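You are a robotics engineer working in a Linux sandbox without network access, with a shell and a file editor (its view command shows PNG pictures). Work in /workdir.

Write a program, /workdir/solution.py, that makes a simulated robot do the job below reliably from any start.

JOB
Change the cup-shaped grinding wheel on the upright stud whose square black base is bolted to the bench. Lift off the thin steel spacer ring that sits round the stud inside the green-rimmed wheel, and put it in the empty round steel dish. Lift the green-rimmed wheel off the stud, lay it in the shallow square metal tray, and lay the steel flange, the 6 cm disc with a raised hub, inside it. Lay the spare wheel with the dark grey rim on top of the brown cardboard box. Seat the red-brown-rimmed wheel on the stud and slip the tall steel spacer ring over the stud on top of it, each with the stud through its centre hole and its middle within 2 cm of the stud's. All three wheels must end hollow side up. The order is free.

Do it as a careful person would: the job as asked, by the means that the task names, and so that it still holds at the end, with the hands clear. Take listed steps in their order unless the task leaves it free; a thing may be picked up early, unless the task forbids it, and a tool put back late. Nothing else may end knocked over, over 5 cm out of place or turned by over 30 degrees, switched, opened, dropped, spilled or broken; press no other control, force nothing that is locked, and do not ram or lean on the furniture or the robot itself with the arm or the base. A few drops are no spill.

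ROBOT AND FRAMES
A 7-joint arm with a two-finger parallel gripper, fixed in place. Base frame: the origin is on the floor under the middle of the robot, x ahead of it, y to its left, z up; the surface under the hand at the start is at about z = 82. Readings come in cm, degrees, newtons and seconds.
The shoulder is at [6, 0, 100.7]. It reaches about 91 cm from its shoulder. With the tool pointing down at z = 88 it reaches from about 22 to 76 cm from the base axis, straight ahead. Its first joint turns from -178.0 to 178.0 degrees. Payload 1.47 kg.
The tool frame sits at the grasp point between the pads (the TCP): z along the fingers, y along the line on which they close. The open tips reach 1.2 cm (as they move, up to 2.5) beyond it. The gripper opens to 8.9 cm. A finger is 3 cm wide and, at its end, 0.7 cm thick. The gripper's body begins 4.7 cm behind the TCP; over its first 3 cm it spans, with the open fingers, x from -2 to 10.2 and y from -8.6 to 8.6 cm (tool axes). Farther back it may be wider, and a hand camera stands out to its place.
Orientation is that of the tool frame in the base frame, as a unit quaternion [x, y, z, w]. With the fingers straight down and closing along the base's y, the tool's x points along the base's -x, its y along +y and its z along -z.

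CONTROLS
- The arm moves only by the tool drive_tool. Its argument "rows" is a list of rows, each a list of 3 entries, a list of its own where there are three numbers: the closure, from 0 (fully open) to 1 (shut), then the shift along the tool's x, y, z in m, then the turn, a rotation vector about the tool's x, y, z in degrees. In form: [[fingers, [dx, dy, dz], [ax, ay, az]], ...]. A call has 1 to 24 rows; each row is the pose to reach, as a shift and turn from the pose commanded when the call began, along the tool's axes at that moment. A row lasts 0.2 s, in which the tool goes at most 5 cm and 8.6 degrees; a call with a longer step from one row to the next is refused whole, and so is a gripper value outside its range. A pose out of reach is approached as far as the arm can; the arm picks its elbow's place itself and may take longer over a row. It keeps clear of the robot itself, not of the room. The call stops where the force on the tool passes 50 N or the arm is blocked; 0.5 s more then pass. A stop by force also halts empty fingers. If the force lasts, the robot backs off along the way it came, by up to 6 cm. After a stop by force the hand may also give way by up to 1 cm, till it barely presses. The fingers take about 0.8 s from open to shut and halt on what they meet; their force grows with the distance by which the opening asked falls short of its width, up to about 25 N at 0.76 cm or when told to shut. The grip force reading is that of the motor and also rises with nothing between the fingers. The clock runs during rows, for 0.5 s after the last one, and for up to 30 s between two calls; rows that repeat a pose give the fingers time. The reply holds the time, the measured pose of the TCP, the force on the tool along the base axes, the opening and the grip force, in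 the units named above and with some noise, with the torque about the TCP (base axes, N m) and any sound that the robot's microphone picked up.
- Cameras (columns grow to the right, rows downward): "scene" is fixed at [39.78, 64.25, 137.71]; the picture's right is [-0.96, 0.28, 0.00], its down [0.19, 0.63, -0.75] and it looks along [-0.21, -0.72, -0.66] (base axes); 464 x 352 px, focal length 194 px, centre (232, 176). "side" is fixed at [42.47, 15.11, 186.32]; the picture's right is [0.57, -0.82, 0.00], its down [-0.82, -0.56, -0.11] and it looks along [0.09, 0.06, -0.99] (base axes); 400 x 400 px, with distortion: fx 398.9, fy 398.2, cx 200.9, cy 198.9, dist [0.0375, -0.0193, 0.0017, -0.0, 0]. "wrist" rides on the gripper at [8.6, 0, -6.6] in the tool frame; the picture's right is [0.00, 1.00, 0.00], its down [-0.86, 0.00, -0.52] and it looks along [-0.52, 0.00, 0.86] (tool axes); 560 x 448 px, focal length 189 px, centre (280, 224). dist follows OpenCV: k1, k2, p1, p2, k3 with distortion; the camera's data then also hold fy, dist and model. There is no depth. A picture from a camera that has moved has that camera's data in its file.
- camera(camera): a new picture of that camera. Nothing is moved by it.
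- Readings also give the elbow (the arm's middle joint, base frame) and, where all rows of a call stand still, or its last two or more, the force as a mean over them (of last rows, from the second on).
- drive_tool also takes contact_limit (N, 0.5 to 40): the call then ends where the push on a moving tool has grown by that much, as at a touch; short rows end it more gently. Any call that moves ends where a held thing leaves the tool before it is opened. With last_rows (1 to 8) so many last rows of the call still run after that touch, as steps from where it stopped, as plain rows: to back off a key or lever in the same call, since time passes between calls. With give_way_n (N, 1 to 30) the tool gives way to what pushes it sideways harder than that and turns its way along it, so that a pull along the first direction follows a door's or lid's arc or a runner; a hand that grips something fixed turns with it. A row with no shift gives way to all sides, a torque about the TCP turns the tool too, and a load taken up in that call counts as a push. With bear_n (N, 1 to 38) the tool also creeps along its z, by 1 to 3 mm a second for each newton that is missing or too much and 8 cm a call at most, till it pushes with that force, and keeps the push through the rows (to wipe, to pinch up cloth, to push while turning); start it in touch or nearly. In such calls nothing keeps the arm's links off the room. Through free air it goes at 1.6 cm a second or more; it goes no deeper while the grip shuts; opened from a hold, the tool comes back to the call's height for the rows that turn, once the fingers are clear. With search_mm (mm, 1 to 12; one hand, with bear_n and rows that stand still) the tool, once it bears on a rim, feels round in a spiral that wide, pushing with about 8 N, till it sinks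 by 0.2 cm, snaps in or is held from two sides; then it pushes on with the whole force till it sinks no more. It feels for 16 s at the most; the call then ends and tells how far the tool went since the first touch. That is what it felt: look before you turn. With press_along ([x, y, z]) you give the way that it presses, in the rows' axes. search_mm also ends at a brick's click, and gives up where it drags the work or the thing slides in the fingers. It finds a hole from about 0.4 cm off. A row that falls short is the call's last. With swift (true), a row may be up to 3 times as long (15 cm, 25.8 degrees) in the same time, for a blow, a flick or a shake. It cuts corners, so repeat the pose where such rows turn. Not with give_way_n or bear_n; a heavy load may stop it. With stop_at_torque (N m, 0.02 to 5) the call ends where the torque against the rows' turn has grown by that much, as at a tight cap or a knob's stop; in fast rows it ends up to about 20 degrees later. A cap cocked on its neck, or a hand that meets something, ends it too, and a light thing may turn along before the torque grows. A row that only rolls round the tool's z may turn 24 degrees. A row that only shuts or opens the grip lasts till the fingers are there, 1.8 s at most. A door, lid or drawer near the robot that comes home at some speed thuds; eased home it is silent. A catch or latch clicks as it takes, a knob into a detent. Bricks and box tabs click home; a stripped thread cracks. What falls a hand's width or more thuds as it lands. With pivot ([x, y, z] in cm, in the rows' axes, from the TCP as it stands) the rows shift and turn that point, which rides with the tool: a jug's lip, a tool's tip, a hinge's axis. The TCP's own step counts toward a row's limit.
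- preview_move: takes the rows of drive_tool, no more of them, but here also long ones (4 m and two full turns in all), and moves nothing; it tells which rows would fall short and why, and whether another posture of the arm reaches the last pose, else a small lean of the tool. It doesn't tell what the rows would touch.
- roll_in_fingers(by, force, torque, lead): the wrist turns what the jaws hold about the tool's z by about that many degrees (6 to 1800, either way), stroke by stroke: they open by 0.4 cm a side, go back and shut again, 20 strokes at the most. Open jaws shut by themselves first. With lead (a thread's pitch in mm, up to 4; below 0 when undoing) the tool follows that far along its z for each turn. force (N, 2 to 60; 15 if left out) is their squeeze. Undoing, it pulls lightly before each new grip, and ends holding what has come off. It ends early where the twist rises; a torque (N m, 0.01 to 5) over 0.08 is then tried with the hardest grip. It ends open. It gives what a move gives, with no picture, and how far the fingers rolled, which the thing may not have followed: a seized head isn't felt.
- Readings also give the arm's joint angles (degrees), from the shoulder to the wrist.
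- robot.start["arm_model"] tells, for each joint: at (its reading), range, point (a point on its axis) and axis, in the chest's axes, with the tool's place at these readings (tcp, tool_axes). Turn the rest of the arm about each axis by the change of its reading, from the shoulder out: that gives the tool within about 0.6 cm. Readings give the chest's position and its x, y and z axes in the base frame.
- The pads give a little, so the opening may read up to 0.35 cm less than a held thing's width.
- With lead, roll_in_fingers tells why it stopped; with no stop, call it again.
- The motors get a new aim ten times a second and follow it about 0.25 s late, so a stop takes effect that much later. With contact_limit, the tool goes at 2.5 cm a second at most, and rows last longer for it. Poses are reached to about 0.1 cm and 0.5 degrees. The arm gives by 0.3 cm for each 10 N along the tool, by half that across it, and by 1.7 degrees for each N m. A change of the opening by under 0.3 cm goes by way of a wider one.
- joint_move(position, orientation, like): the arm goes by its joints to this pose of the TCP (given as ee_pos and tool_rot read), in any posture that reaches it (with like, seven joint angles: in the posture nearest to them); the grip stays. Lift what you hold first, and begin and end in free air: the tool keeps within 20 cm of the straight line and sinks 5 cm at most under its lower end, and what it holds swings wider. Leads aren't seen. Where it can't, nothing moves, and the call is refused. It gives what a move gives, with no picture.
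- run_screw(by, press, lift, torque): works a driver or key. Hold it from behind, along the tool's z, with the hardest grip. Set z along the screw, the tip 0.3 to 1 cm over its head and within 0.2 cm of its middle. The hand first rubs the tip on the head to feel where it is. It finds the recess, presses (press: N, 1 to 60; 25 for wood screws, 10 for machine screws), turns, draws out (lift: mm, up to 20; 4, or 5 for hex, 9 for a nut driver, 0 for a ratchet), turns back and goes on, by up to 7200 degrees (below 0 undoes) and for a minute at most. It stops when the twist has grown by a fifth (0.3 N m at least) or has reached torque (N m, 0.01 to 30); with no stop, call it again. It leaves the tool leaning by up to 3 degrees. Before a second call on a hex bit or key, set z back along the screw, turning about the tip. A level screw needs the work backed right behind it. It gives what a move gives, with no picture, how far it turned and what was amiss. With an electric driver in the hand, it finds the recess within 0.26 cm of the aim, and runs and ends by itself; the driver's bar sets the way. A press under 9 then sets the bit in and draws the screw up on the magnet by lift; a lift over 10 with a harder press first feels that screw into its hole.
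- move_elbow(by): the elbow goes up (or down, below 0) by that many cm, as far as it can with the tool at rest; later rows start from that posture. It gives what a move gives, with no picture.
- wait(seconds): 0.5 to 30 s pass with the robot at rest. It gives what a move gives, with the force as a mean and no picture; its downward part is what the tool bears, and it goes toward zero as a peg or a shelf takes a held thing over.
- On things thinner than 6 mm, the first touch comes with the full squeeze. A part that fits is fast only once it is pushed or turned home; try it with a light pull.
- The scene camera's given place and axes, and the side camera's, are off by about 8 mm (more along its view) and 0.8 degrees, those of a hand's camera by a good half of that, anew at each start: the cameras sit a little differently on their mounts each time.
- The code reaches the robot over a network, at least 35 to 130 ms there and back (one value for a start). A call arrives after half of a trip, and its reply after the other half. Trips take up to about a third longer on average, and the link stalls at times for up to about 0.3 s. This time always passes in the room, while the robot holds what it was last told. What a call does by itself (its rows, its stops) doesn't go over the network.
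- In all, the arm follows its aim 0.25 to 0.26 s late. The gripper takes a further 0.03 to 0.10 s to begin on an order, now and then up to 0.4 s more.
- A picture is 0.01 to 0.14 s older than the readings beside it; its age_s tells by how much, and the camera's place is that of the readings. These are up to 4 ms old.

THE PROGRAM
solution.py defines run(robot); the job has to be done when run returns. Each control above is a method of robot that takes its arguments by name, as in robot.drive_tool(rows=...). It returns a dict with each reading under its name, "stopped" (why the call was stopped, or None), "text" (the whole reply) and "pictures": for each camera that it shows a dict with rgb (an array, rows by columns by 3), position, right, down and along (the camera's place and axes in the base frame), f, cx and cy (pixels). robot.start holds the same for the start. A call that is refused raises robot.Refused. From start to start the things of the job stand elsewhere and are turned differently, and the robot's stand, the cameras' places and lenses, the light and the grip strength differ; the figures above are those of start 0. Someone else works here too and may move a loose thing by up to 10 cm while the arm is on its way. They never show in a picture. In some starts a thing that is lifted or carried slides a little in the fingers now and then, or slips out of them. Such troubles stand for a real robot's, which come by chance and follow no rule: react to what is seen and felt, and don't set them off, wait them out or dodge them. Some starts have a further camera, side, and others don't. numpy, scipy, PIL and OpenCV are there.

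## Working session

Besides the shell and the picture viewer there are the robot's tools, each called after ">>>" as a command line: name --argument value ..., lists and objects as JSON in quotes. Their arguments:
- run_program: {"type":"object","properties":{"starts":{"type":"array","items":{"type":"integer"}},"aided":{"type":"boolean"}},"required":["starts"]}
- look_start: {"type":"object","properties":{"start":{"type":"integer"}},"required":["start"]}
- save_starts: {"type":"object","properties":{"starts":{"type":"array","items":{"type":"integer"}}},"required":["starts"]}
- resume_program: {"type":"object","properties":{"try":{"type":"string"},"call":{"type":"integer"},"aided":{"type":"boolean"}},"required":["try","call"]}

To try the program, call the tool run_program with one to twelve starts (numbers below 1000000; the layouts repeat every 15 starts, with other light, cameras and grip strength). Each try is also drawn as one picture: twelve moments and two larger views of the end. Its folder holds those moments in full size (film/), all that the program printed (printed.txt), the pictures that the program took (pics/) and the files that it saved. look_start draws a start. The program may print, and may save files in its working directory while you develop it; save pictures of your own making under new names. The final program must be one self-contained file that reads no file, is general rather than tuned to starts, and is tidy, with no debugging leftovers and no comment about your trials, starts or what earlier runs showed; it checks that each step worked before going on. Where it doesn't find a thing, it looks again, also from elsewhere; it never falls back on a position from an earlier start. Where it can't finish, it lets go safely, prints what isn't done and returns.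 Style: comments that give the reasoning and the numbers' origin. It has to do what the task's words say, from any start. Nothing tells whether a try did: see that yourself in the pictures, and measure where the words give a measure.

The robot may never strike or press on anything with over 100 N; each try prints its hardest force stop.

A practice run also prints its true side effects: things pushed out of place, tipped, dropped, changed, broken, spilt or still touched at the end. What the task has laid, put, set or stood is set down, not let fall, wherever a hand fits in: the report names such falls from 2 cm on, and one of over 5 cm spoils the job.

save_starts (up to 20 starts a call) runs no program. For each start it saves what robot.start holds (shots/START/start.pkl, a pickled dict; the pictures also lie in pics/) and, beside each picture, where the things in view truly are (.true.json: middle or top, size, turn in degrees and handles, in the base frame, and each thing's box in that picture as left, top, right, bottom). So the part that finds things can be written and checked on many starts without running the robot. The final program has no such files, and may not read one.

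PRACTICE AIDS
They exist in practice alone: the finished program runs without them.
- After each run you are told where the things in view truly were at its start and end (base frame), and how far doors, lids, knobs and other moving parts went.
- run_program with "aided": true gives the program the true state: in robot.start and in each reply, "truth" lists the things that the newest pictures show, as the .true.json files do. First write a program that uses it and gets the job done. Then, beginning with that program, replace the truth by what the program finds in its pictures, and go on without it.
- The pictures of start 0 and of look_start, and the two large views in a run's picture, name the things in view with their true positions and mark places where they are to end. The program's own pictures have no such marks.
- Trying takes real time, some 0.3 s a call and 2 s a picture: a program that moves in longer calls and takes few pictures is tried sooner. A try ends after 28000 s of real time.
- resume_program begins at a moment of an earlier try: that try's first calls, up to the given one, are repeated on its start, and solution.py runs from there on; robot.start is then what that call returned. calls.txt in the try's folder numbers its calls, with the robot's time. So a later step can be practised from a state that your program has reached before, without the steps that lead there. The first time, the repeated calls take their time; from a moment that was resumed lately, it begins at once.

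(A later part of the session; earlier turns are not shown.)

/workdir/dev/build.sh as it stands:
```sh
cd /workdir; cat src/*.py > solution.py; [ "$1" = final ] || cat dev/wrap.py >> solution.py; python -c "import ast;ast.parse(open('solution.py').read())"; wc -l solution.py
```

>>> run_program --starts '[2]' --aided true

```text
start 2: the program ran to its end; ended at 295 s after 196 calls; force stops 0; side effects: none; picture: runs/008_start2/film.png
truly, at the start (base frame, cm): spacer ring middle [71.0, 25.0, 87.3], turned -90.0 degrees; steel parts dish middle [43.2, 14.6, 84.1], turned 93.0 degrees; cup wheel middle [71.0, 25.0, 87.6], turned -90.0 degrees; weighing tray middle [55.0, 41.6, 82.9], turned -90.0 degrees; wheel flange middle [53.3, 26.6, 82.8], turned 113.0 degrees; cup wheel middle [24.9, 21.0, 83.6], turned -19.0 degrees; wheel box middle [30.0, 50.5, 84.2], turned 36.0 degrees; cup wheel middle [63.9, -1.3, 83.6], turned -92.0 degrees; mounting stud seat top [71.0, 25.0, 86.0], turned -90.0 degrees; spacer ring middle [68.7, 36.8, 83.0], turned 98.0 degrees
truly, at the end (base frame, cm): spacer ring middle [43.2, 14.7, 83.8], turned -89.0 degrees; steel parts dish middle [43.2, 14.6, 84.1], turned 93.0 degrees; cup wheel middle [54.7, 41.9, 84.0], turned -42.0 degrees; weighing tray middle [55.0, 41.6, 82.9], turned -90.0 degrees; wheel flange middle [54.8, 42.0, 84.1], turned 124.0 degrees; cup wheel middle [30.0, 50.5, 88.1], turned -2.0 degrees; wheel box middle [30.0, 50.5, 84.2], turned 36.0 degrees; cup wheel middle [71.0, 25.0, 87.6], turned -41.0 degrees; mounting stud seat top [71.0, 25.0, 86.0], turned -90.0 degrees; spacer ring middle [71.0, 25.0, 87.9], turned 111.0 degrees; felt dauber middle [35.0, 63.0, 86.2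], turned -90.0 degrees; degreaser bottle middle [35.0, 72.8, 93.2], turned -90.0 degrees; degreaser bottle trigger middle [35.0, 75.9, 100.0], turned to -0.0 degrees (shut 0.0, open 20.0); sponge middle [53.5, 54.6, 83.6]; left bench drawer middle [37.3, 31.0, 70.9], slid to 0.0 (shut 0.0, open 36.0)
truly, parts that move: degreaser bottle trigger turns from 0 (shut) to 20 (open) degrees: -0 at the start, -0 to -0 on the way, -0 at the end; left bench drawer slides from 0 (shut) to 360 (open) mm: 0 at the start, 0 to 0 on the way, 0 at the end; near grinder main switch turns from 0 (shut) to 90 (open) degrees: 0 at the start, 0 to 0 on the way, 0 at the end
All six parts were seen in their places.
```

```bash
cd /workdir; grep -v '^  #' runs/008_start2/log.txt | cut -c1-210; sed -n '/> pick red/,/> verify red/p' runs/008_start2/log.txt | grep '#' | cut -c1-170
```

```text
> survey
< calibrate (array([0.36, 0.05, 0.02]), array([-0.07,  0.18, -0.08]), np.float64(81.87)) cpu 3.2
< choose green-rimmed wheel True (array([70.91, 24.98, 85.87]), array([0., 0., 0.]), 'err [-0.09 -0.02 -0.08] tilt 0') | [(0.61, [70.9, 25.0, 85.9]), (0.27, [62.8, -67.0, 85.9]), (0.18, [60.6, -49.5, 85.9])] cp
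< calibrate (array([ 0.35,  0.11, -0.05]), array([-0.06,  0.19, -0.08]), np.float64(81.97)) cpu 2.6
< choose green-rimmed wheel True (array([70.91, 24.98, 85.97]), array([0., 0., 0.]), 'err [-0.09 -0.02  0.02] tilt 0') | [(0.64, [70.9, 25.0, 86.0]), (0.13, [68.9, 34.6, 86.0]), (0.06, [62.2, 21.8, 86.0])] cpu 
< choose red-brown-rimmed wheel True (array([63.77, -1.25, 81.97]), array([0., 0., 0.]), 'err [-0.13  0.05  0.02] tilt 0') | [(0.77, [63.8, -1.3, 82.0]), (0.61, [24.8, 21.0, 82.0]), (0.31, [18.9, -4.4, 82.0])] 
< choose grey-rimmed wheel True (array([24.81, 21.01, 81.97]), array([0., 0., 0.]), 'err [-0.09  0.01  0.02] tilt 0') | [(0.61, [24.8, 21.0, 82.0]), (0.31, [18.9, -4.4, 82.0]), (0.26, [42.8, 14.6, 82.0])] cpu 0
< choose dish True (array([43.21, 14.64, 81.97]), array([0., 0., 0.]), 'err [ 0.01  0.04 -0.03] tilt 0') | [(0.52, [43.2, 14.6, 82.0]), (0.32, [68.3, 55.1, 82.0])] cpu 0.0
< choose box True (array([29.91, 50.54, 81.97]), array([0., 0., 0.]), 'err [-0.09  0.04  0.02] tilt 0') | [(0.81, [29.9, 50.5, 82.0]), (0.63, [64.5, -72.5, 82.0]), (0.16, [16.6, -63.8, 82.0])] cpu 0.1
< choose tray True (array([54.95, 41.61, 81.97]), array([0., 0., 0.]), 'err [-0.05  0.01 -0.03] tilt 0') | [(0.71, [55.0, 41.6, 82.0]), (0.36, [85.1, -10.5, 82.0]), (0.26, [15.0, -70.3, 82.0])] cpu 0.0
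< choose flange True (array([53.23, 26.6 , 81.97]), array([0., 0., 0.]), 'err [-0.07  0.   -0.03] tilt 0') | [(0.68, [53.2, 26.6, 82.0]), (0.5, [68.7, 36.9, 82.0]), (0.34, [63.5, -1.2, 82.0])] cpu 0.0
< choose tall ring True (array([68.6 , 36.78, 81.97]), array([0., 0., 0.]), 'err [-0.1  -0.02 -0.03] tilt 0') | [(0.77, [68.6, 36.8, 82.0]), (0.51, [82.6, -63.8, 82.0]), (0.34, [34.7, 62.7, 82.0])] cpu 0.0
> pick thin ring dish
< plan_hold thin ring dish tilt 4 side 0 turn 0 cpu 0.4
< check thin ring True 0.51 [70.99 24.98 86.87] err [-0.01 -0.02 -0.03] tilt 0 cpu 0.1
< check thin ring True 0.57 [71.01 24.99 86.87] err [ 0.01 -0.01 -0.03] tilt 0 cpu 0.1
> put thin ring dish
   load 0.47 0.46 slid [-0.01  0.06 -0.03] [ 0.   -0.31  0.  ] err [-0.09 -0.01 -0.01] tilt 0
< check dish True 0.54 [43.09 14.71 81.97] err [-0.11  0.11 -0.03] tilt 0 cpu 0.1
   load 0.66 0.66 slid [ 0.    0.07 -0.02] [-0.   -0.22 -0.  ] err [-0.06  0.06 -0.05] tilt 0
< still_there dish True 0.48 cpu 0.1
   load 0.66 0.66 slid [-0.01  0.03 -0.01] [-0.   -0.63  0.  ] err [-0.    0.02 -0.01] tilt 0
< still_there dish True 0.53 cpu 0.0
< set_down dish (np.True_, array([0.11, 0.02, 0.02])) cpu 0.4
> let_go
> verify thin ring dish
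< check thin ring True 0.77 [43.15 14.71 83.37] err [-0.05  0.01 -0.03] tilt 0 cpu 0.1
< check dish True 0.56 [43.16 14.68 81.97] err [-0.04  0.08 -0.03] tilt 0 cpu 0.1
< lies_right thin ring dish True cpu 0.0
> pick green-rimmed wheel tray
< plan_hold green-rimmed wheel tray tilt 0 side -4 turn -30 cpu 0.8
< check green-rimmed wheel True 0.68 [70.97 24.95 85.97] err [-0.03 -0.05  0.02] tilt 0 cpu 0.1
< check green-rimmed wheel True 0.68 [70.97 24.95 85.97] err [-0.03 -0.05  0.02] tilt 0 cpu 0.1
> put green-rimmed wheel tray
   load 0.74 0.75 slid [-0.01  0.07 -0.06] [-0.13  0.49 -0.  ] err [-0.09  0.   -0.07] tilt 0
< check tray True 0.80 [54.81 41.64 81.97] err [-0.19  0.04 -0.03] tilt 0 cpu 0.1
   load 0.78 0.79 slid [-0.02  0.02 -0.08] [-0.1   0.56  0.  ] err [-0.14  0.05 -0.07] tilt 0
< still_there tray True 0.81 cpu 0.1
   load 0.77 0.77 slid [-0.02  0.02 -0.09] [-0.04  0.55  0.  ] err [-0.1  -0.04 -0.13] tilt 0
< still_there tray True 0.78 cpu 0.1
< set_down tray (np.True_, array([-0.02, -0.01,  0.  ])) cpu 0.6
> let_go
> verify green-rimmed wheel tray
< check green-rimmed wheel True 0.66 [54.67 41.89 82.32] err [-0.03 -0.01 -0.03] tilt 0 cpu 0.1
< check tray True 0.77 [54.91 41.73 81.97] err [-0.09  0.13 -0.03] tilt 0 cpu 0.1
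< lies_right green-rimmed wheel tray True cpu 0.0
> pick flange green-rimmed wheel
< plan_hold flange green-rimmed wheel tilt 0 side 0 turn 0 cpu 0.6
< check flange True 0.71 [53.19 26.61 81.97] err [-0.11  0.01 -0.03] tilt 0 cpu 0.1
< check flange True 0.70 [53.23 26.6  81.97] err [-0.07 -0.   -0.03] tilt 0 cpu 0.1
> put flange green-rimmed wheel
   load 0.69 0.70 slid [ 0.03  0.11 -0.08] [ 0.    1.05 -0.  ] err [-0.12 -0.04 -0.06] tilt 0
< check green-rimmed wheel True 0.70 [54.61 41.92 82.32] err [-0.09  0.02 -0.03] tilt 0 cpu 0.1
   load 0.75 0.76 slid [ 0.02  0.07 -0.07] [-0.    1.32  0.  ] err [-0.17 -0.06 -0.03] tilt 1
< still_there green-rimmed wheel True 0.69 cpu 0.1
   load 0.73 0.74 slid [ 0.06  0.05 -0.03] [ 0.   1.6 -0. ] err [-0.09 -0.02 -0.02] tilt 1
< still_there green-rimmed wheel True 0.70 cpu 0.1
< set_down green-rimmed wheel (np.True_, array([0.09, 0.06, 0.06])) cpu 0.6
> let_go
> verify flange green-rimmed wheel
< check flange True 0.64 [54.74 41.98 83.22] err [-0.06 -0.02 -0.08] tilt 0 cpu 0.1
< check green-rimmed wheel True 0.63 [54.66 41.86 82.32] err [-0.04 -0.04 -0.03] tilt 0 cpu 0.1
< lies_right flange green-rimmed wheel True cpu 0.0
> pick red-brown-rimmed wheel stud
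< plan_hold red-brown-rimmed wheel stud tilt 0 side 4 turn 0 cpu 0.7
< check red-brown-rimmed wheel True 0.77 [63.84 -1.27 81.97] err [-0.06  0.03  0.02] tilt 0 cpu 0.1
< check red-brown-rimmed wheel True 0.79 [63.84 -1.26 81.97] err [-0.06  0.04  0.02] tilt 0 cpu 0.1
> put red-brown-rimmed wheel stud
   load 0.73 0.73 slid [ 0.04  0.13 -0.09] [ 0.14  0.03 -0.  ] err [-0.11 -0.   -0.1 ] tilt 1
< check stud True 0.82 [70.88 25.03 81.97]  cpu 0.1
   load 0.78 0.78 slid [ 0.04  0.14 -0.08] [0.26 0.17 0.  ] err [-0.06  0.01 -0.13] tilt 1
< still_there stud True 0.00 cpu 0.1
   load 0.65 0.66 slid [ 0.03  0.13 -0.1 ] [0.35 0.64 0.  ] err [-0.12 -0.03 -0.11] tilt 1
< still_there stud True 0.00 cpu 0.1
< set_down stud (np.True_, array([ 0.02, -0.09, -0.03])) cpu 0.7
> let_go
> verify red-brown-rimmed wheel stud
< check red-brown-rimmed wheel True 0.68 [70.91 25.   85.97] err [-0.09 -0.    0.02] tilt 0 cpu 0.1
< lies_right red-brown-rimmed wheel stud True cpu 0.0
> pick tall ring red-brown-rimmed wheel
< plan_hold tall ring red-brown-rimmed wheel tilt 12 side 0 turn -15 cpu 0.6
< check tall ring True 0.84 [68.63 36.82 81.97] err [-0.07  0.02 -0.03] tilt 0 cpu 0.0
< check tall ring True 0.57 [68.67 36.83 81.97] err [-0.03  0.03 -0.03] tilt 0 cpu 0.1
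> put tall ring red-brown-rimmed wheel
   load 0.47 0.47 slid [ 0.   -0.01  0.01] [0.   0.29 0.  ] err [-0.02  0.02  0.  ] tilt 0
< check red-brown-rimmed wheel True 0.73 [70.97 24.97 85.97] err [-0.03 -0.03  0.02] tilt 0 cpu 0.1
   load 0.52 0.52 slid [0.02 0.05 0.17] [-0.    2.03 -0.  ] err [0.02 0.11 0.2 ] tilt 0
< still_there red-brown-rimmed wheel True 0.75 cpu 0.1
   load 0.57 0.61 slid [-0.    0.03 -0.11] [0.   2.58 0.  ] err [-0.12 -0.01 -0.19] tilt 0
< still_there red-brown-rimmed wheel True 0.76 cpu 0.1
< set_down red-brown-rimmed wheel (np.True_, array([-0.  , -0.05, -0.16])) cpu 0.6
> let_go
> verify tall ring red-brown-rimmed wheel
< check tall ring True 0.62 [70.82 25.   86.87] err [-0.18 -0.   -0.03] tilt 0 cpu 0.1
< check red-brown-rimmed wheel True 0.72 [70.9  25.04 85.97] err [-0.1   0.04  0.02] tilt 0 cpu 0.1
< lies_right tall ring red-brown-rimmed wheel True cpu 0.0
> pick grey-rimmed wheel box
< plan_hold grey-rimmed wheel box tilt 0 side -4 turn 0 cpu 1.0
< check grey-rimmed wheel True 0.68 [24.84 21.02 81.97] err [-0.06  0.02  0.02] tilt 0 cpu 0.1
< check grey-rimmed wheel True 0.69 [24.86 21.03 81.97] err [-0.04  0.03  0.02] tilt 0 cpu 0.1
> put grey-rimmed wheel box
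   load 0.79 0.79 slid [-0.08  0.08 -0.09] [0.17 0.21 0.  ] err [-0.1   0.03 -0.06] tilt 0
< check box True 0.82 [29.89 50.5  81.97] err [-0.11  0.    0.02] tilt 0 cpu 0.1
   load 0.79 0.79 slid [-0.07  0.05 -0.05] [ 0.07  0.32 -0.  ] err [-0.07  0.06 -0.02] tilt 0
< still_there box True 0.65 cpu 0.1
   load 0.80 0.80 slid [-0.11  0.02 -0.04] [ 0.03  0.28 -0.  ] err [-0.07 -0.01 -0.1 ] tilt 0
< still_there box True 0.68 cpu 0.1
< set_down box (np.True_, array([ 0.03, -0.02, -0.02])) cpu 0.6
> let_go
> verify grey-rimmed wheel box
< check grey-rimmed wheel True 0.60 [29.95 50.5  86.47] err [-0.05  0.    0.02] tilt 0 cpu 0.1
< check box True 0.76 [29.91 50.49 81.97] err [-0.09 -0.01  0.02] tilt 0 cpu 0.1
< lies_right grey-rimmed wheel box True cpu 0.0
> verify thin ring dish
< check thin ring True 0.75 [43.13 14.68 83.37] err [-0.07 -0.02 -0.03] tilt 0 cpu 0.1
< check dish True 0.56 [43.16 14.58 81.97] err [-0.04 -0.02 -0.03] tilt 0 cpu 0.1
< lies_right thin ring dish True cpu 0.0
> verify green-rimmed wheel tray
< check green-rimmed wheel True 0.62 [54.65 41.87 82.32] err [-0.05 -0.03 -0.03] tilt 0 cpu 0.1
< check tray True 0.79 [54.9  41.71 81.97] err [-0.1   0.11 -0.03] tilt 0 cpu 0.1
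< lies_right green-rimmed wheel tray True cpu 0.0
> verify flange green-rimmed wheel
< check flange True 0.64 [54.74 41.98 83.22] err [-0.06 -0.02 -0.08] tilt 0 cpu 0.1
< check green-rimmed wheel True 0.62 [54.66 41.88 82.32] err [-0.04 -0.02 -0.03] tilt 0 cpu 0.1
< lies_right flange green-rimmed wheel True cpu 0.0
> verify red-brown-rimmed wheel stud
< check red-brown-rimmed wheel True 0.71 [70.87 24.94 85.97] err [-0.13 -0.06  0.02] tilt 0 cpu 0.1
< lies_right red-brown-rimmed wheel stud True cpu 0.0
> verify tall ring red-brown-rimmed wheel
< check tall ring True 0.62 [70.88 25.01 86.87] err [-0.12  0.01 -0.03] tilt 0 cpu 0.1
< check red-brown-rimmed wheel True 0.72 [70.95 25.05 85.97] err [-0.05  0.05  0.02] tilt 0 cpu 0.1
< lies_right tall ring red-brown-rimmed wheel True cpu 0.0
> verify grey-rimmed wheel box
< check grey-rimmed wheel True 0.61 [29.92 50.55 86.47] err [-0.08  0.05  0.02] tilt 0 cpu 0.1
< check box True 0.77 [29.9  50.54 81.97] err [-0.1   0.04  0.02] tilt 0 cpu 0.1
< lies_right grey-rimmed wheel box True cpu 0.0
PRINT All six parts were seen in their places.
END 294.9 cpu 32.179644574
  #100 drive 12  t 150.6 [63.63, 3.15, 93.61] F [-0.5, -0.4, 0.5] w 3.03 
  #101 pic 27
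  #102 drive 11 {'contact_limit': 5} t 153.5 [63.88, 3.52, 88.64] F [0.6, -0.1, -0.3] w 3.03 
  #103 pic 28
  #104 drive 1  t 154.5 [64.02, 3.16, 88.56] F [-0.6, -0.6, -0.4] w 3.03 
  #105 drive 1  t 155.2 [63.97, 3.23, 88.59] F [0.6, 0.2, -0.6] w 3.03 
  #106 drive 1  t 156.0 [63.91, 3.18, 88.59] F [-0.1, -0.2, 0.4] w 3.03 
  #107 drive 15 {'contact_limit': 3} t 159.7 [64.02, 3.11, 85.63] F [-0.8, 0.2, 0.5] w 3.03 
  #108 drive 1  t 160.8 [64.01, 3.1, 85.67] F [0.6, -0.3, 0.8] w 1.2 
  #109 drive 7 {'contact_limit': 20} t 162.8 [63.88, 3.13, 88.94] F [0.0, 0.7, -2.4] w 1.2 
  #110 drive 4  t 164.2 [63.98, 3.18, 95.14] F [0.4, 0.6, -2.4] w 1.2 
  #111 drive 9  t 166.6 [63.06, 21.75, 95.14] F [1.1, 0.2, -2.7] w 1.2 
  #112 pic 29
  #113 drive 3  t 168.3 [67.4, 27.8, 95.29] F [0.1, -0.4, -3.1] w 1.2 
  #114 move_ 0 {'by': 30} t 169.5 [67.45, 27.78, 95.4] F [0.2, -0.9, -1.3] w 1.2 
  #115 drive 5 {'contact_limit': 5} t 171.0 [67.5, 27.94, 93.09] F [1.1, -0.7, -2.5] w 1.2 
  #116 pic 30
  #117 drive 1  t 172.2 [67.56, 27.87, 93.19] F [0.7, 0.7, -2.7] w 1.2 
  #118 drive 1  t 172.9 [67.44, 27.66, 93.22] F [-0.2, 0.5, -2.7] w 1.2 
  #119 drive 1  t 173.7 [67.55, 27.82, 93.12] F [-0.7, -0.5, -2.2] w 1.2 
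  #120 drive 1  t 174.5 [67.58, 27.66, 93.1] F [-0.7, 0.2, -3.0] w 1.2 
  #121 drive 21 {'contact_limit': 3} t 177.6 [67.52, 27.72, 90.93] F [1.0, 0.7, -2.3] w 1.2 stopped in row 13: the force on the tool changed by as much as was ask
  #122 drive 3 {'bear_n': 8, 'search_mm': 3} t 195.7 [67.58, 27.84, 89.63] F [8.8, 4.4, -3.2] w 1.2 
  #123 pic 31
  #124 drive 1  t 197.9 [67.58, 27.84, 89.64] F [-0.3, 0.2, -0.2] w 2.09 
  #125 drive 7 {'contact_limit': 20} t 199.8 [67.38, 27.59, 93.06] F [-0.2, 0.0, -0.6] w 2.09 
```

```bash
cd /workdir && wc -l src/*.py dev/wrap.py dev/build.sh && cat src/00_head.py src/10_shapes.py src/20_hand.py
```

```text
   74 src/00_head.py
  104 src/10_shapes.py
  138 src/20_hand.py
  168 src/30_view.py
  108 src/40_match.py
  233 src/50_bench.py
  324 src/60_job.py
   67 dev/wrap.py
    1 dev/build.sh
 1217 total
"""Change the cup wheel on the stud and put the other parts away.

Only the hand camera is used.  The program surveys the bench, calibrates the
camera on the bench's own texture, and finds the parts by their circles and
squares.  Each part is then looked at closely, gripped, measured in the
fingers, set down by touch, and checked in a new picture.

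Units are cm, degrees and newtons, in the base frame unless said otherwise.
A thing's own origin is the middle of its underside, its z axis points up.
"""
import copy
import itertools
from collections import namedtuple

import cv2
import numpy as np
from scipy.optimize import least_squares
from scipy.signal import fftconvolve
from scipy.spatial.transform import Rotation

UP = np.array([0.0, 0.0, 1.0])
SHOULDER = np.array([6.0, 0.0, 100.7])      # from the robot's description
BENCH_GUESS = 82.0                          # likewise; the survey measures it


class Setback(Exception):
    """A step went wrong in a way that a fresh attempt may put right."""


# -------------------------------------------------------------------- poses

class Pose(namedtuple("Pose", "place axes")):
    """A position and a rotation matrix; a @ b is the pose b given in the frame a."""

    def __matmul__(self, other):
        return Pose(self.carry(other.place), self.axes @ other.axes)

    def carry(self, points):
        return self.place + points @ self.axes.T

    def inverse(self):
        return Pose(-self.place @ self.axes, self.axes.T)

    def moved(self, shift):
        return Pose(self.place + shift, self.axes)


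def turn(vector):
    """Rotation matrix for a rotation vector in degrees."""
    return Rotation.from_rotvec(vector, degrees=True).as_matrix()


def turn_vector(axes):
    return Rotation.from_matrix(axes).as_rotvec(degrees=True)


def lean(axes):
    """The rotation vector that tips the vertical onto these axes' z."""
    hinge = np.cross(UP, axes[:, 2])
    return hinge / (np.linalg.norm(hinge) + 1e-9) * np.degrees(np.arccos(min(axes[2, 2], 1)))


def wrap(angle):
    return (angle + 180) % 360 - 180


def azimuth(place):
    """The bearing of a place as seen from the shoulder."""
    return np.degrees(np.arctan2(*(place - SHOULDER)[1::-1]))


def apart(a, b):
    """The level distance between two places."""
    return np.linalg.norm((a - b)[..., :2], axis=-1)


# ---------------------------------------------------------------- the parts

class Shape(namedtuple("Shape", "kind edges bands floor least")):
    """A round or square thing; for a square one, "radius" is half a side.

    The sizes were measured in calibrated close-ups.
    kind:  shapes of one kind can be mistaken for each other
    edges: its sharp level edges, as (radius, height, weight in the match)
    bands: its top view from the outside in, as (radius, height)
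    floor: the height at which something put in or on it rests
    least: the lowest match() that counts as seeing it; about three quarters of
           the usual value, and above what other things on a bench reach
    """

    @property
    def radius(self):
        return self.bands[0][0]

    @property
    def height(self):
        return max(height for _, height in self.bands)

    @property
    def square(self):
        return self.kind == "square"


WHEEL = Shape("cup", [(5.0, 3.3, 1), (4.2, 3.3, 1), (1.07, 0.85, 0.7)], [(5.05, 3.3), (4.1, 0.9)], 0.9, 0.46)
DISH = Shape("cup", [(5.5, 4.15, 0.7), (5.08, 3.9, 1), (4.5, 1.1, 1)], [(5.5, 4.2), (4.7, 1.4)], 1.4, 0.38)
FLANGE = Shape("ring", [(3.0, 0.62, 1), (1.92, 1.6, 0.6), (1.06, 1.6, 1)], [(3.0, 0.62), (1.95, 1.6)], 1.6, 0.48)
TALL_RING = Shape("ring", [(1.79, 2.0, 1), (1.07, 2.0, 1)], [(1.8, 2.0)], 2.0, 0.44)
THIN_RING = Shape("ring", [(1.79, 0.8, 1), (1.07, 0.8, 1)], [(1.8, 0.8)], 0.8, 0.36)
TRAY = Shape("square", [(6.38, 1.5, 1), (5.94, 0.7, 1)], [(6.5, 1.8), (5.95, 0.35)], 0.35, 0.5)
BOX = Shape("square", [(5.73, 4.5, 1)], [(5.75, 4.5)], 4.5, 0.55)
STUD = Shape("stud", [(2.74, 4.0, 1), (0.88, 6.75, 1)], [(7.3, 1.8), (3.2, 4.0), (1.0, 6.8)], 4.0, 0.45)

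# A colour patch: radius and height of a line round the thing, and how its two
# colour tones (see View) differ from the bench's.
Colour = namedtuple("Colour", "radius height tones")
GREEN_RIM = Colour(4.6, 3.3, (-0.14, 0.12))
RED_RIM = Colour(4.6, 3.3, (0.43, 0.11))
GREY_RIM = Colour(4.6, 3.3, (0.02, -0.03))
CARDBOARD = Colour(5.3, 4.5, (0.46, 0.31))

# How a part is held.  width: the fingers' opening on it; low: the lowest corner
# of the fingers over its underside; ahead, aside: the fingers' middle from its
# axis; feel: whether that height is found by touch.  A wheel is wider than the
# hand opens, so its wall is pinched.  The flange and the thin ring offer under
# 1 cm of wall: the tips go right down, with their lower corner toward the middle.
Grip = namedtuple("Grip", "width opening low ahead aside feel")
BY_WALL = Grip(1.15, 3.0, 1.25, 0.0, 4.45, False)
BY_HUB = Grip(3.8, 4.8, 0.62, 0.5, 0.0, True)
ROUND_THIN = Grip(3.55, 4.6, 0.0, 0.4, 0.0, True)
ROUND_TALL = Grip(3.55, 5.0, 0.4, 0.0, 0.0, False)
LET_GO = 0.9            # opening by this much frees a part, and still fits in wheel and tray


def outline(shape, count=56):
    """Points on a shape's edges, the edges' directions there, and weights."""
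    angle = (np.arange(count) + 0.5) * 2 * np.pi / count
    flat = np.c_[np.cos(angle), np.sin(angle), 0 * angle]
    along = np.cross(UP, flat)
    if shape.square:
        # The tray's corners are rounded, so only 85 % of each side is used.
        normal = np.round(flat / np.abs(flat).max(1, keepdims=True) * 0.5001)
        along = np.cross(UP, normal)
        flat = normal + 0.85 * along * np.arcsin(np.sum(flat * along, 1, keepdims=True)) / (np.pi / 4)
    points = np.vstack([r * flat + h * UP for r, h, _ in shape.edges])
    weights = np.repeat([w for _, _, w in shape.edges], count)
    return points, np.tile(along, (len(shape.edges), 1)), weights / weights.sum()


def rings(shape, *levels):
    """Points on lines round a shape, each given as (radius, height)."""
    return outline(shape._replace(edges=[(radius, height, 1) for radius, height in levels]), 32)[0]


class Thing:
    """One of the job's things, and where it was last seen."""

    def __init__(self, name, shape, colour=None, grip=None):
        self.name, self.shape, self.colour, self.grip = name, shape, colour, grip
        self.pose, self.sure = None, False
        self.blocked = []       # bearings from which the fingers failed to get at it

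    @property
    def place(self):
        return self.pose.place

    def hull(self):
        """Points that enclose it, in its own frame."""
        return rings(self.shape, (self.shape.radius, 0), *self.shape.bands)

    def radial(self, points):
        """How far out points are, measured as its radius is."""
        local = np.abs(self.pose.inverse().carry(points)[..., :2])
        return local.max(-1) if self.shape.square else np.linalg.norm(local, axis=-1)


def stand_off(part):
    """How far short of its holder a carried part must stop so as not to hide it from the camera."""
    return 2 * part.shape.radius - 2.6


# ------------------------------------------------------------- hand and arm

FULL_OPENING = 8.88
CAMERA = np.array([8.6, 0.0, -6.6])         # in the tool frame, as described


def facing(heading, tilt):
    """Tool axes with the camera toward a bearing and the fingers tilted that way."""
    return turn(heading * UP) @ turn([0, -tilt, 0]) @ np.diag([1.0, -1.0, -1.0])


def tip_reach(opening):
    """How far the fingertips stand beyond the TCP.

    The fingers swing on 5.5 cm links; this fits touches of the bench at five
    openings (1.25 cm when open, 2.5 cm when nearly shut) within 0.05 cm.
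    """
    return np.sqrt(5.5 ** 2 - (opening / 2 - 0.89) ** 2) - 2.97


def hand_blocks(opening):
    """Fingers, links and palm as blocks of eight corners, in the tool frame.

    They are drawn to cover the hand in its own camera's pictures.
    """
    tip, half = tip_reach(opening), opening / 2
    blocks = []
    for side in (-1, 1):
        # Each block: half width along x, then (y from, y to, z) at both ends.
        for width, *ends in (
                (1.5, (half, half + 0.7, tip), (half, half + 0.75, tip - 2.0)),
                (1.6, (half, half + 1.25, tip - 2.0), (half, half + 1.4, tip - 4.2)),
                (1.7, (half + 0.3, half + 1.7, tip - 4.0), (half, half + 3.0, tip - 6.4)),
                (2.0, (half, half + 3.9, tip - 6.4), (0, 6.0, -6.5)),
                (3.5, (0, 3.4, -4.7), (0, 4.9, -7.0))):
            blocks.append([(x, side * y, z) for *ys, z in ends for y in ys for x in (-width, width)])
    return np.array(blocks)


def hand_points(opening):
    """Points all over the hand and under its camera, for judging clearance."""
    blocks = hand_blocks(opening)
    halfway = (blocks[:, :, None] + blocks[:, None]) / 2
    camera = [(x, y, -4.7) for x in (5, 7.5, 10.2) for y in (-4.5, -1.5, 1.5, 4.5)]
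    return np.unique(np.vstack([halfway.reshape(-1, 3), camera]), axis=0)


def overreach(tool):
    """By how much a tool pose is beyond the arm's easy reach; 0 within it.

    From the arm's model: the wrist lies 24.7 cm behind the TCP and 7.6 cm off
    the tool's axis, and can be 12.4 to 64.9 cm from the shoulder.  The hand
    also has to keep 17 cm from the arm's own column.
    """
    way = tool.axes.T @ (tool.place - SHOULDER) - 24.7 * UP
    span = np.hypot(way[2], np.hypot(*way[:2]) - 7.6)
    return max(span - 63.2, 17 - span, 17 - apart(tool.place, SHOULDER), 0)


class Arm:
    """Moves the tool, and notices when the fingers have lost what they held."""

    def __init__(self, robot):
        self.robot, self.closure, self.held_width = robot, 0.0, 0.0
        self.read(robot.start)

    def read(self, reply):
        self.pose = Pose(np.array(reply["ee_pos"]), Rotation.from_quat(reply["tool_rot"]).as_matrix())
        self.opening, self.stopped = reply["grip_width"], reply["stopped"]
        self.elbow, self.roll = reply["elbow"][2], reply["joint angles"][6]
        if self.opening < self.held_width - 0.6:
            self.held_width = 0.0
            raise Setback("it slipped out of the fingers")

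    def drive(self, poses, **options):
        """Go through poses, one a row.  False if something stopped the move."""
        for first in range(0, len(poses), 24):
            steps = [self.pose.inverse() @ pose for pose in poses[first:first + 24]]
            self.read(self.robot.drive_tool(
                rows=[[self.closure, (s.place / 100).tolist(), turn_vector(s.axes).tolist()] for s in steps],
                **options))
            if self.stopped:
                if self.held_width and "left the tool" in self.stopped:
                    self.read(self.robot.wait(seconds=1))       # lets empty fingers shut
                return False
        return True

    def line(self, target, step, **options):
        """Go straight to a pose, `step` cm a row."""
        start = self.pose
        shift, twist = target.place - start.place, turn_vector(target.axes @ start.axes.T)
        count = int(max(np.linalg.norm(shift) / step, np.linalg.norm(twist) / 5)) + 1
        return self.drive([Pose(start.place + t * shift, turn(t * twist) @ start.axes)
                           for t in np.arange(1, count + 1) / count], **options)

    def settle(self, target):
        """Take out the millimetre or two by which a move falls short."""
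        for _ in range(4):
            if np.linalg.norm(target.place - self.pose.place) > 0.05:
                self.line(target, 0.5)

    def feel(self, target):
        """Creep toward a pose; True if something was touched on the way.

        At 1 cm/s the arm's 0.25 s lag and its stiffness add 8 N at the most.
        """
        return not self.line(target, 0.2, contact_limit=3)

    def open_to(self, opening):
        self.closure = float(np.clip(1 - opening / FULL_OPENING, 0, 1))
        self.drive([self.pose])

    def arcs(self, target):
        """Level-going ways to a pose: the straight one, and ones that bow to either side.

        The hand turns by way of "camera outward", where the last joint is in
        the middle of its range.
        """
        start = self.pose
        first, last = (np.degrees(np.arctan2(p.axes[0, 1], -p.axes[1, 1])) for p in (start, target))
        first = azimuth(start.place) - self.roll + wrap(first - azimuth(start.place) + self.roll)
        last = azimuth(target.place) + wrap(last - azimuth(target.place))
        tipping = turn_vector(turn(-last * UP) @ target.axes @ start.axes.T @ turn(first * UP))
        shift = target.place - start.place
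        for bow in (0, 0.15, -0.15, 0.3, -0.3, 0.45, -0.45):
            # 3.3 cm and 6 degrees a row at the most: well within a row's limits.
            count = int(max(np.linalg.norm(shift) * np.hypot(1, 4 * bow) / 3.3,
                            np.hypot(last - first, np.linalg.norm(tipping)) / 6)) + 1
            yield [Pose(start.place + t * shift + 4 * t * (1 - t) * bow * np.cross(UP, shift),
                        turn((first + t * (last - first)) * UP) @ turn(t * tipping) @ turn(-first * UP) @ start.axes)
                   for t in np.arange(1, count + 1) / count]

    def raise_elbow(self):
        """The elbow creeps sideways and down over many moves; keep it well over the bench."""
        if self.elbow < SHOULDER[2] + 17:
            self.read(self.robot.move_elbow(by=30))
```

```bash
cd /workdir && cat src/30_view.py src/40_match.py
```

```text
# --------------------------------------------------------------- the camera

FAINT = 0.03            # log brightness per pixel: about the bench's own mottling


class Mount:
    """How the hand camera truly sits, and the true height of the bench.

    The given camera place is off by several millimetres, the stud's fit
    allows one.  The bench is flat and mottled, so a speck seen in two
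    pictures must give the same point on it; that fixes the seven unknowns.
    """

    def __init__(self):
        self.shift, self.twist, self.bench = np.zeros(3), np.zeros(3), BENCH_GUESS
        self.specks, self.pairs = [], []

    def add(self, view):
        """Match the picture's specks with those of the earlier pictures."""
        grey = cv2.cvtColor(view.rgb, cv2.COLOR_RGB2GRAY)
        keys, marks = cv2.SIFT_create(1500, contrastThreshold=0.006).detectAndCompute(grey, view.clear())
        if len(keys) < 20:
            return
        # OpenCV's SIFT reports its points a quarter of a pixel too far on.
        rays = np.c_[(np.array([k.pt for k in keys]) - 0.25 - view.centre) / view.f, np.ones(len(keys))]
        for other, other_rays, other_marks in self.specks:
            found = [(a.queryIdx, a.trainIdx) for a, b in cv2.BFMatcher().knnMatch(marks, other_marks, k=2)
                     if a.distance < 0.8 * b.distance]
            if len(found) >= 8:
                mine, theirs = np.array(found).T
                self.pairs.append(((view, rays[mine]), (other, other_rays[theirs])))
        self.specks.append((view, rays, marks))

    def gaps(self, x):
        """For each matched speck, how far its two bench points differ, in pixels."""
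        twist, gaps = turn(x[3:6]), []
        for pair in self.pairs:
            spots, depths = [], []
            for view, rays in pair:
                eye = view.given_place + view.given_axes @ x[:3]
                way = rays @ (view.given_axes @ twist).T
                depth = (x[6] - eye[2]) / np.minimum(way[:, 2], -0.05)
                spots.append(eye[:2] + depth[:, None] * way[:, :2])
                depths.append(depth / view.f)
            gaps.append((spots[0] - spots[1]) / np.hypot(*depths)[:, None])
        return np.vstack(gaps)

    def calibrate(self, views):
        """Fit the mount to these pictures and all earlier ones."""
        for view in views:
            self.add(view)
        if not self.pairs:
            return
        x = np.r_[self.shift, self.twist, self.bench]
        x[6] = max(x[6] + np.arange(-10, 10.1, 0.5),
                   key=lambda z: np.sum(np.hypot(*self.gaps(np.r_[x[:6], z]).T) < 3))
        for gate in (10, 4, 1.5):
            near = np.hypot(*self.gaps(x).T) < gate
            # The weak pull toward zero is the stated error: 0.5 cm, 0.5 degrees.
            x = least_squares(lambda x: np.r_[self.gaps(x)[near].ravel(), 0.5 * x[:6]], x,
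                              loss="soft_l1", f_scale=gate / 5).x
        self.shift, self.twist, self.bench = x[:3], x[3:6], x[6]


def sample(image, pixels):
    """The image's values at an array of (column, row) places; 0 outside it."""
    flat = pixels.reshape(-1, pixels.shape[-2], 2).astype(np.float32)
    return cv2.remap(image, flat, None, cv2.INTER_LINEAR).reshape(pixels.shape[:-1] + image.shape[2:])


def edge_field(image):
    """Edge strength (0 to 1) and direction of a colour image, as a doubled angle.

    Steel turns from dark to glaring with the angle of view, so the sign of an
    edge says nothing and its strength little: it saturates beyond FAINT.
    """
    gx, gy = (cv2.Sobel(image, cv2.CV_32F, *order, scale=1 / 8) for order in ((1, 0), (0, 1)))
    xx, yy, xy = (np.einsum("ijk,ijk->ij", a, b) for a, b in ((gx, gx), (gy, gy), (gx, gy)))
    strength = np.sqrt(xx + yy)
    return np.dstack([xx - yy, 2 * xy]) / (strength * (strength + FAINT) + 1e-9)[..., None]


class View:
    """A picture of the hand camera, and the tool's pose at that time."""

    def __init__(self, picture, mount, tool, opening):
        self.mount, self.tool = mount, tool
        self.f, self.rgb = picture["f"], np.asarray(picture["rgb"], np.uint8)
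        self.centre = np.array([picture["cx"], picture["cy"]]) - 0.5     # pixel 0 spans 0 to 1
        self.lens = np.array([[self.f, 0, self.centre[0]], [0, self.f, self.centre[1]], [0, 0, 1]])
        if picture.get("dist") is not None:
            real = self.lens.copy()
            real[1, 1] = picture.get("fy", self.f)
            self.rgb = cv2.undistort(self.rgb, real, np.array(picture["dist"], float), None, self.lens)
        self.given_place = np.array(picture["position"], float)
        self.given_axes = Rotation.from_matrix(
            np.column_stack([picture[k] for k in ("right", "down", "along")])).as_matrix()
        # Logarithms take out the light; brightness and two colour differences
        # follow, the latter doubled since the rims differ from the bench in hue.
        red, green, blue = np.moveaxis(np.log(self.rgb.astype(np.float32) + 12), 2, 0)
        # Colour is grainier than brightness, so it is smoothed more.
        self.tones = np.dstack([cv2.GaussianBlur((red + green + blue) / 3, (0, 0), 0.5),
                                cv2.GaussianBlur(np.dstack([2 * (red - green), green - blue]), (0, 0), 1.2)])
        self.hulls, self.fields = list(tool.carry(hand_blocks(opening))), {}

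    @property
    def eye(self):
        return self.given_place + self.given_axes @ self.mount.shift

    @property
    def axes(self):
        return self.given_axes @ turn(self.mount.twist)

    def project(self, points):
        local = (points - self.eye) @ self.axes
        return local[..., :2] / np.maximum(local[..., 2:], 0.5) * self.f + self.centre

    def without(self, hulls):
        """The same view, with what lies behind these point clouds left out."""
        view = copy.copy(self)
        view.hulls, view.fields = self.hulls + hulls, {}
        return view

    def clear(self):
        """Mask of the pixels that nothing known hides, with a margin of 3."""
        mask = np.ones(self.rgb.shape[:2], np.uint8)
        for hull in self.hulls:
            cv2.fillConvexPoly(mask, cv2.convexHull(np.round(self.project(hull)).astype(np.int32)), 0)
        return cv2.erode(mask, np.ones((7, 7), np.uint8), borderValue=0)

    def downward(self):
        """1 for the clear pixels that look down within 58 degrees of plumb, else 0."""
        row, column = np.indices(self.rgb.shape[:2])
        rays = np.dstack([column - self.centre[0], row - self.centre[1], np.full(row.shape, self.f)])
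        steep = -rays @ self.axes[2] > np.cos(np.radians(58)) * np.linalg.norm(rays, axis=2)
        return np.float32(steep * self.clear())

    def edges(self, blur):
        """The blurred edge field and, as a third layer, where it may be used."""
        if blur not in self.fields:
            field = np.dstack([edge_field(self.tones), np.ones(self.rgb.shape[:2], np.float32)])
            self.fields[blur] = cv2.GaussianBlur(field * self.clear()[..., None], (0, 0), blur)
        return self.fields[blur]


class Grid:
    """A rectangle of the bench, in cells; rows run along y, columns along x."""

    def __init__(self, low, high, step):
        self.low, self.step = np.array(low, float), step
        self.size = tuple(int(n) + 1 for n in (np.array(high) - self.low) / step)

    def place(self, row, column):
        return self.low + self.step * np.stack([column, row], -1)

    def cell(self, points):
        return (np.asarray(points)[..., :2] - self.low) / self.step

    def places(self):
        return self.place(*np.indices(self.size[::-1]))

    def lay(self, image, view, z):
        """A view's image as it falls on the cells when they are lifted to height z."""
        plane = np.column_stack([[self.step, 0, 0], [0, self.step, 0], np.r_[self.low, z] - view.eye])
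        return cv2.warpPerspective(image, view.lens @ view.axes.T @ plane, self.size,
                                   flags=cv2.INTER_LINEAR | cv2.WARP_INVERSE_MAP)


# ------------------------------------------------------------ finding shapes

ENOUGH_SEEN = 0.4       # of a shape's edges; with less, a few stray ones could look like it


def match(shape, places, axes, views, blur):
    """How well a shape's edges show at each of many poses: 0 by chance, 1 at best."""
    points, along, weights = (a.astype(np.float32) for a in outline(shape))
    hits = seen = 0
    for view in views:
        into_camera = (view.axes.T @ axes).astype(np.float32)
        x, y, z = np.moveaxis(into_camera @ points.T + np.float32((places - view.eye) @ view.axes)[..., None], 1, 0)
        tx, ty, tz = np.moveaxis(into_camera @ along.T, 1, 0)
        dx, dy, z = tx * z - x * tz, ty * z - y * tz, np.maximum(z, 0.5) / view.f
        field = sample(view.edges(blur), np.dstack([x / z, y / z]) + np.float32(view.centre))
        agreement = field[..., 0] * (dy * dy - dx * dx) - field[..., 1] * 2 * dx * dy
        hits += agreement / (dx * dx + dy * dy + 1e-9) @ weights
        seen += field[..., 2] @ weights
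    return hits / np.maximum(seen, ENOUGH_SEEN)


def fit(shape, guess, views, spread, pull=0.0):
    """The pose near a guess at which a shape matches best, and that match.

    `spread` is the doubt along and about the shape's own x, y and z; a step of
    that size costs `pull`.  Random poses are drawn, each round from the cloud
    of the last round's best, first on blurred edges and then on sharp ones.
    """
    spread, random = np.array(spread, float), np.random.default_rng(0)
    free = np.count_nonzero(spread)
    mean, cloud, count = np.zeros(6), np.diag(spread > 0).astype(float), 50 * free

    def poses(steps):
        return guess.carry((steps * spread)[:, :3]), guess.axes @ turn((steps * spread)[:, 3:])

    for blur in [2.0] * free + [0.7] * (free + 3):
        steps = random.multivariate_normal(mean, cloud, count)
        score = match(shape, *poses(steps), views, blur) - pull * np.sqrt(1 + np.sum(steps ** 2, 1))
        best = steps[np.argsort(-score)[:count // 7]]
        cloud = 0.3 * cloud + 0.7 * (best - mean).T @ (best - mean) / len(best)
        mean = best.mean(0)
    places, axes = poses(mean[None])
    return Pose(places[0], axes[0]), match(shape, places, axes, views, 0.7)[0]


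def shows_colour(thing, pose, views):
    """Whether a third or more of a thing's colour patch looks right."""
    if thing.colour is None:
        return True
    points, errors = pose.carry(rings(thing.shape, thing.colour[:2])), []
    for view in views:
        pixels, clear = view.project(points)[None], view.clear()
        # Most of any picture is grey bench, so its median takes out the colour cast.
        tones = sample(view.tones, pixels) - np.median(view.tones[clear > 0], 0)
        errors += list(np.linalg.norm(tones[sample(clear, pixels) > 0][:, 1:] - thing.colour.tones, axis=1))
    allowed = 0.06 + 0.25 * np.linalg.norm(thing.colour.tones)
    return len(errors) > 0 and np.percentile(errors, 33) < allowed


class Scan:
    """Searches views for shapes that stand upright anywhere in a rectangle."""

    def __init__(self, views, low, high):
        self.grid, self.levels = Grid(low, high, 0.2), {}
        self.views = [(view, view.downward()) for view in views]

    def level(self, z):
        """All views' edges laid on the level z and summed, and how many see each cell.

        Edges that truly lie at that height fall on one another there.
        """
        z = round(z, 1)
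        if z not in self.levels:
            field = count = 0
            for view, usable in self.views:
                seen = self.grid.lay(usable, view, z)
                field += edge_field(self.grid.lay(view.tones, view, z)) * seen[..., None]
                count += seen
            self.levels[z] = cv2.GaussianBlur(field, (0, 0), 0.7) @ np.complex64([1, 1j]), count
        return self.levels[z]

    def scores(self, shape, base, axes):
        """What match() would give at every cell, as one convolution per edge."""
        hits, seen, half = 0, 0, int(1.5 * shape.radius / self.grid.step)
        for radius, height, weight in shape.edges:
            points, along, _ = outline(shape._replace(edges=[(radius, height, 1)]), 240)
            column, row = np.round(half - points @ axes[:2].T / self.grid.step).astype(int).T
            kernel = np.zeros((2 * half + 1,) * 2, np.complex64)
            np.add.at(kernel, (row, column), -(along @ axes[:2].T @ [1, -1j]) ** 2 / 240)
            field, count = self.level(base + height)
            hits += weight * fftconvolve(field, kernel, "same").real
            # The constant makes what one view shows count less than what several do.
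            seen += weight * (cv2.blur(count, (int(2 * radius / self.grid.step),) * 2) + 0.3)
        return hits / seen

    def peaks(self, shape, base, count):
        """Poses of the best matches for a shape whose underside is at z = base."""
        yaws = range(0, 90, 5) if shape.square else [0]
        scores = np.array([self.scores(shape, base, turn(yaw * UP)) for yaw in yaws])
        score, found = scores.max(0), []
        for _ in range(count):
            row, column = np.unravel_index(score.argmax(), score.shape)
            found.append(Pose(np.r_[self.grid.place(row, column), base],
                              turn(yaws[scores[:, row, column].argmax()] * UP)))
            cv2.circle(score, (int(column), int(row)), int(shape.radius / self.grid.step), -1, -1)
        return found
```

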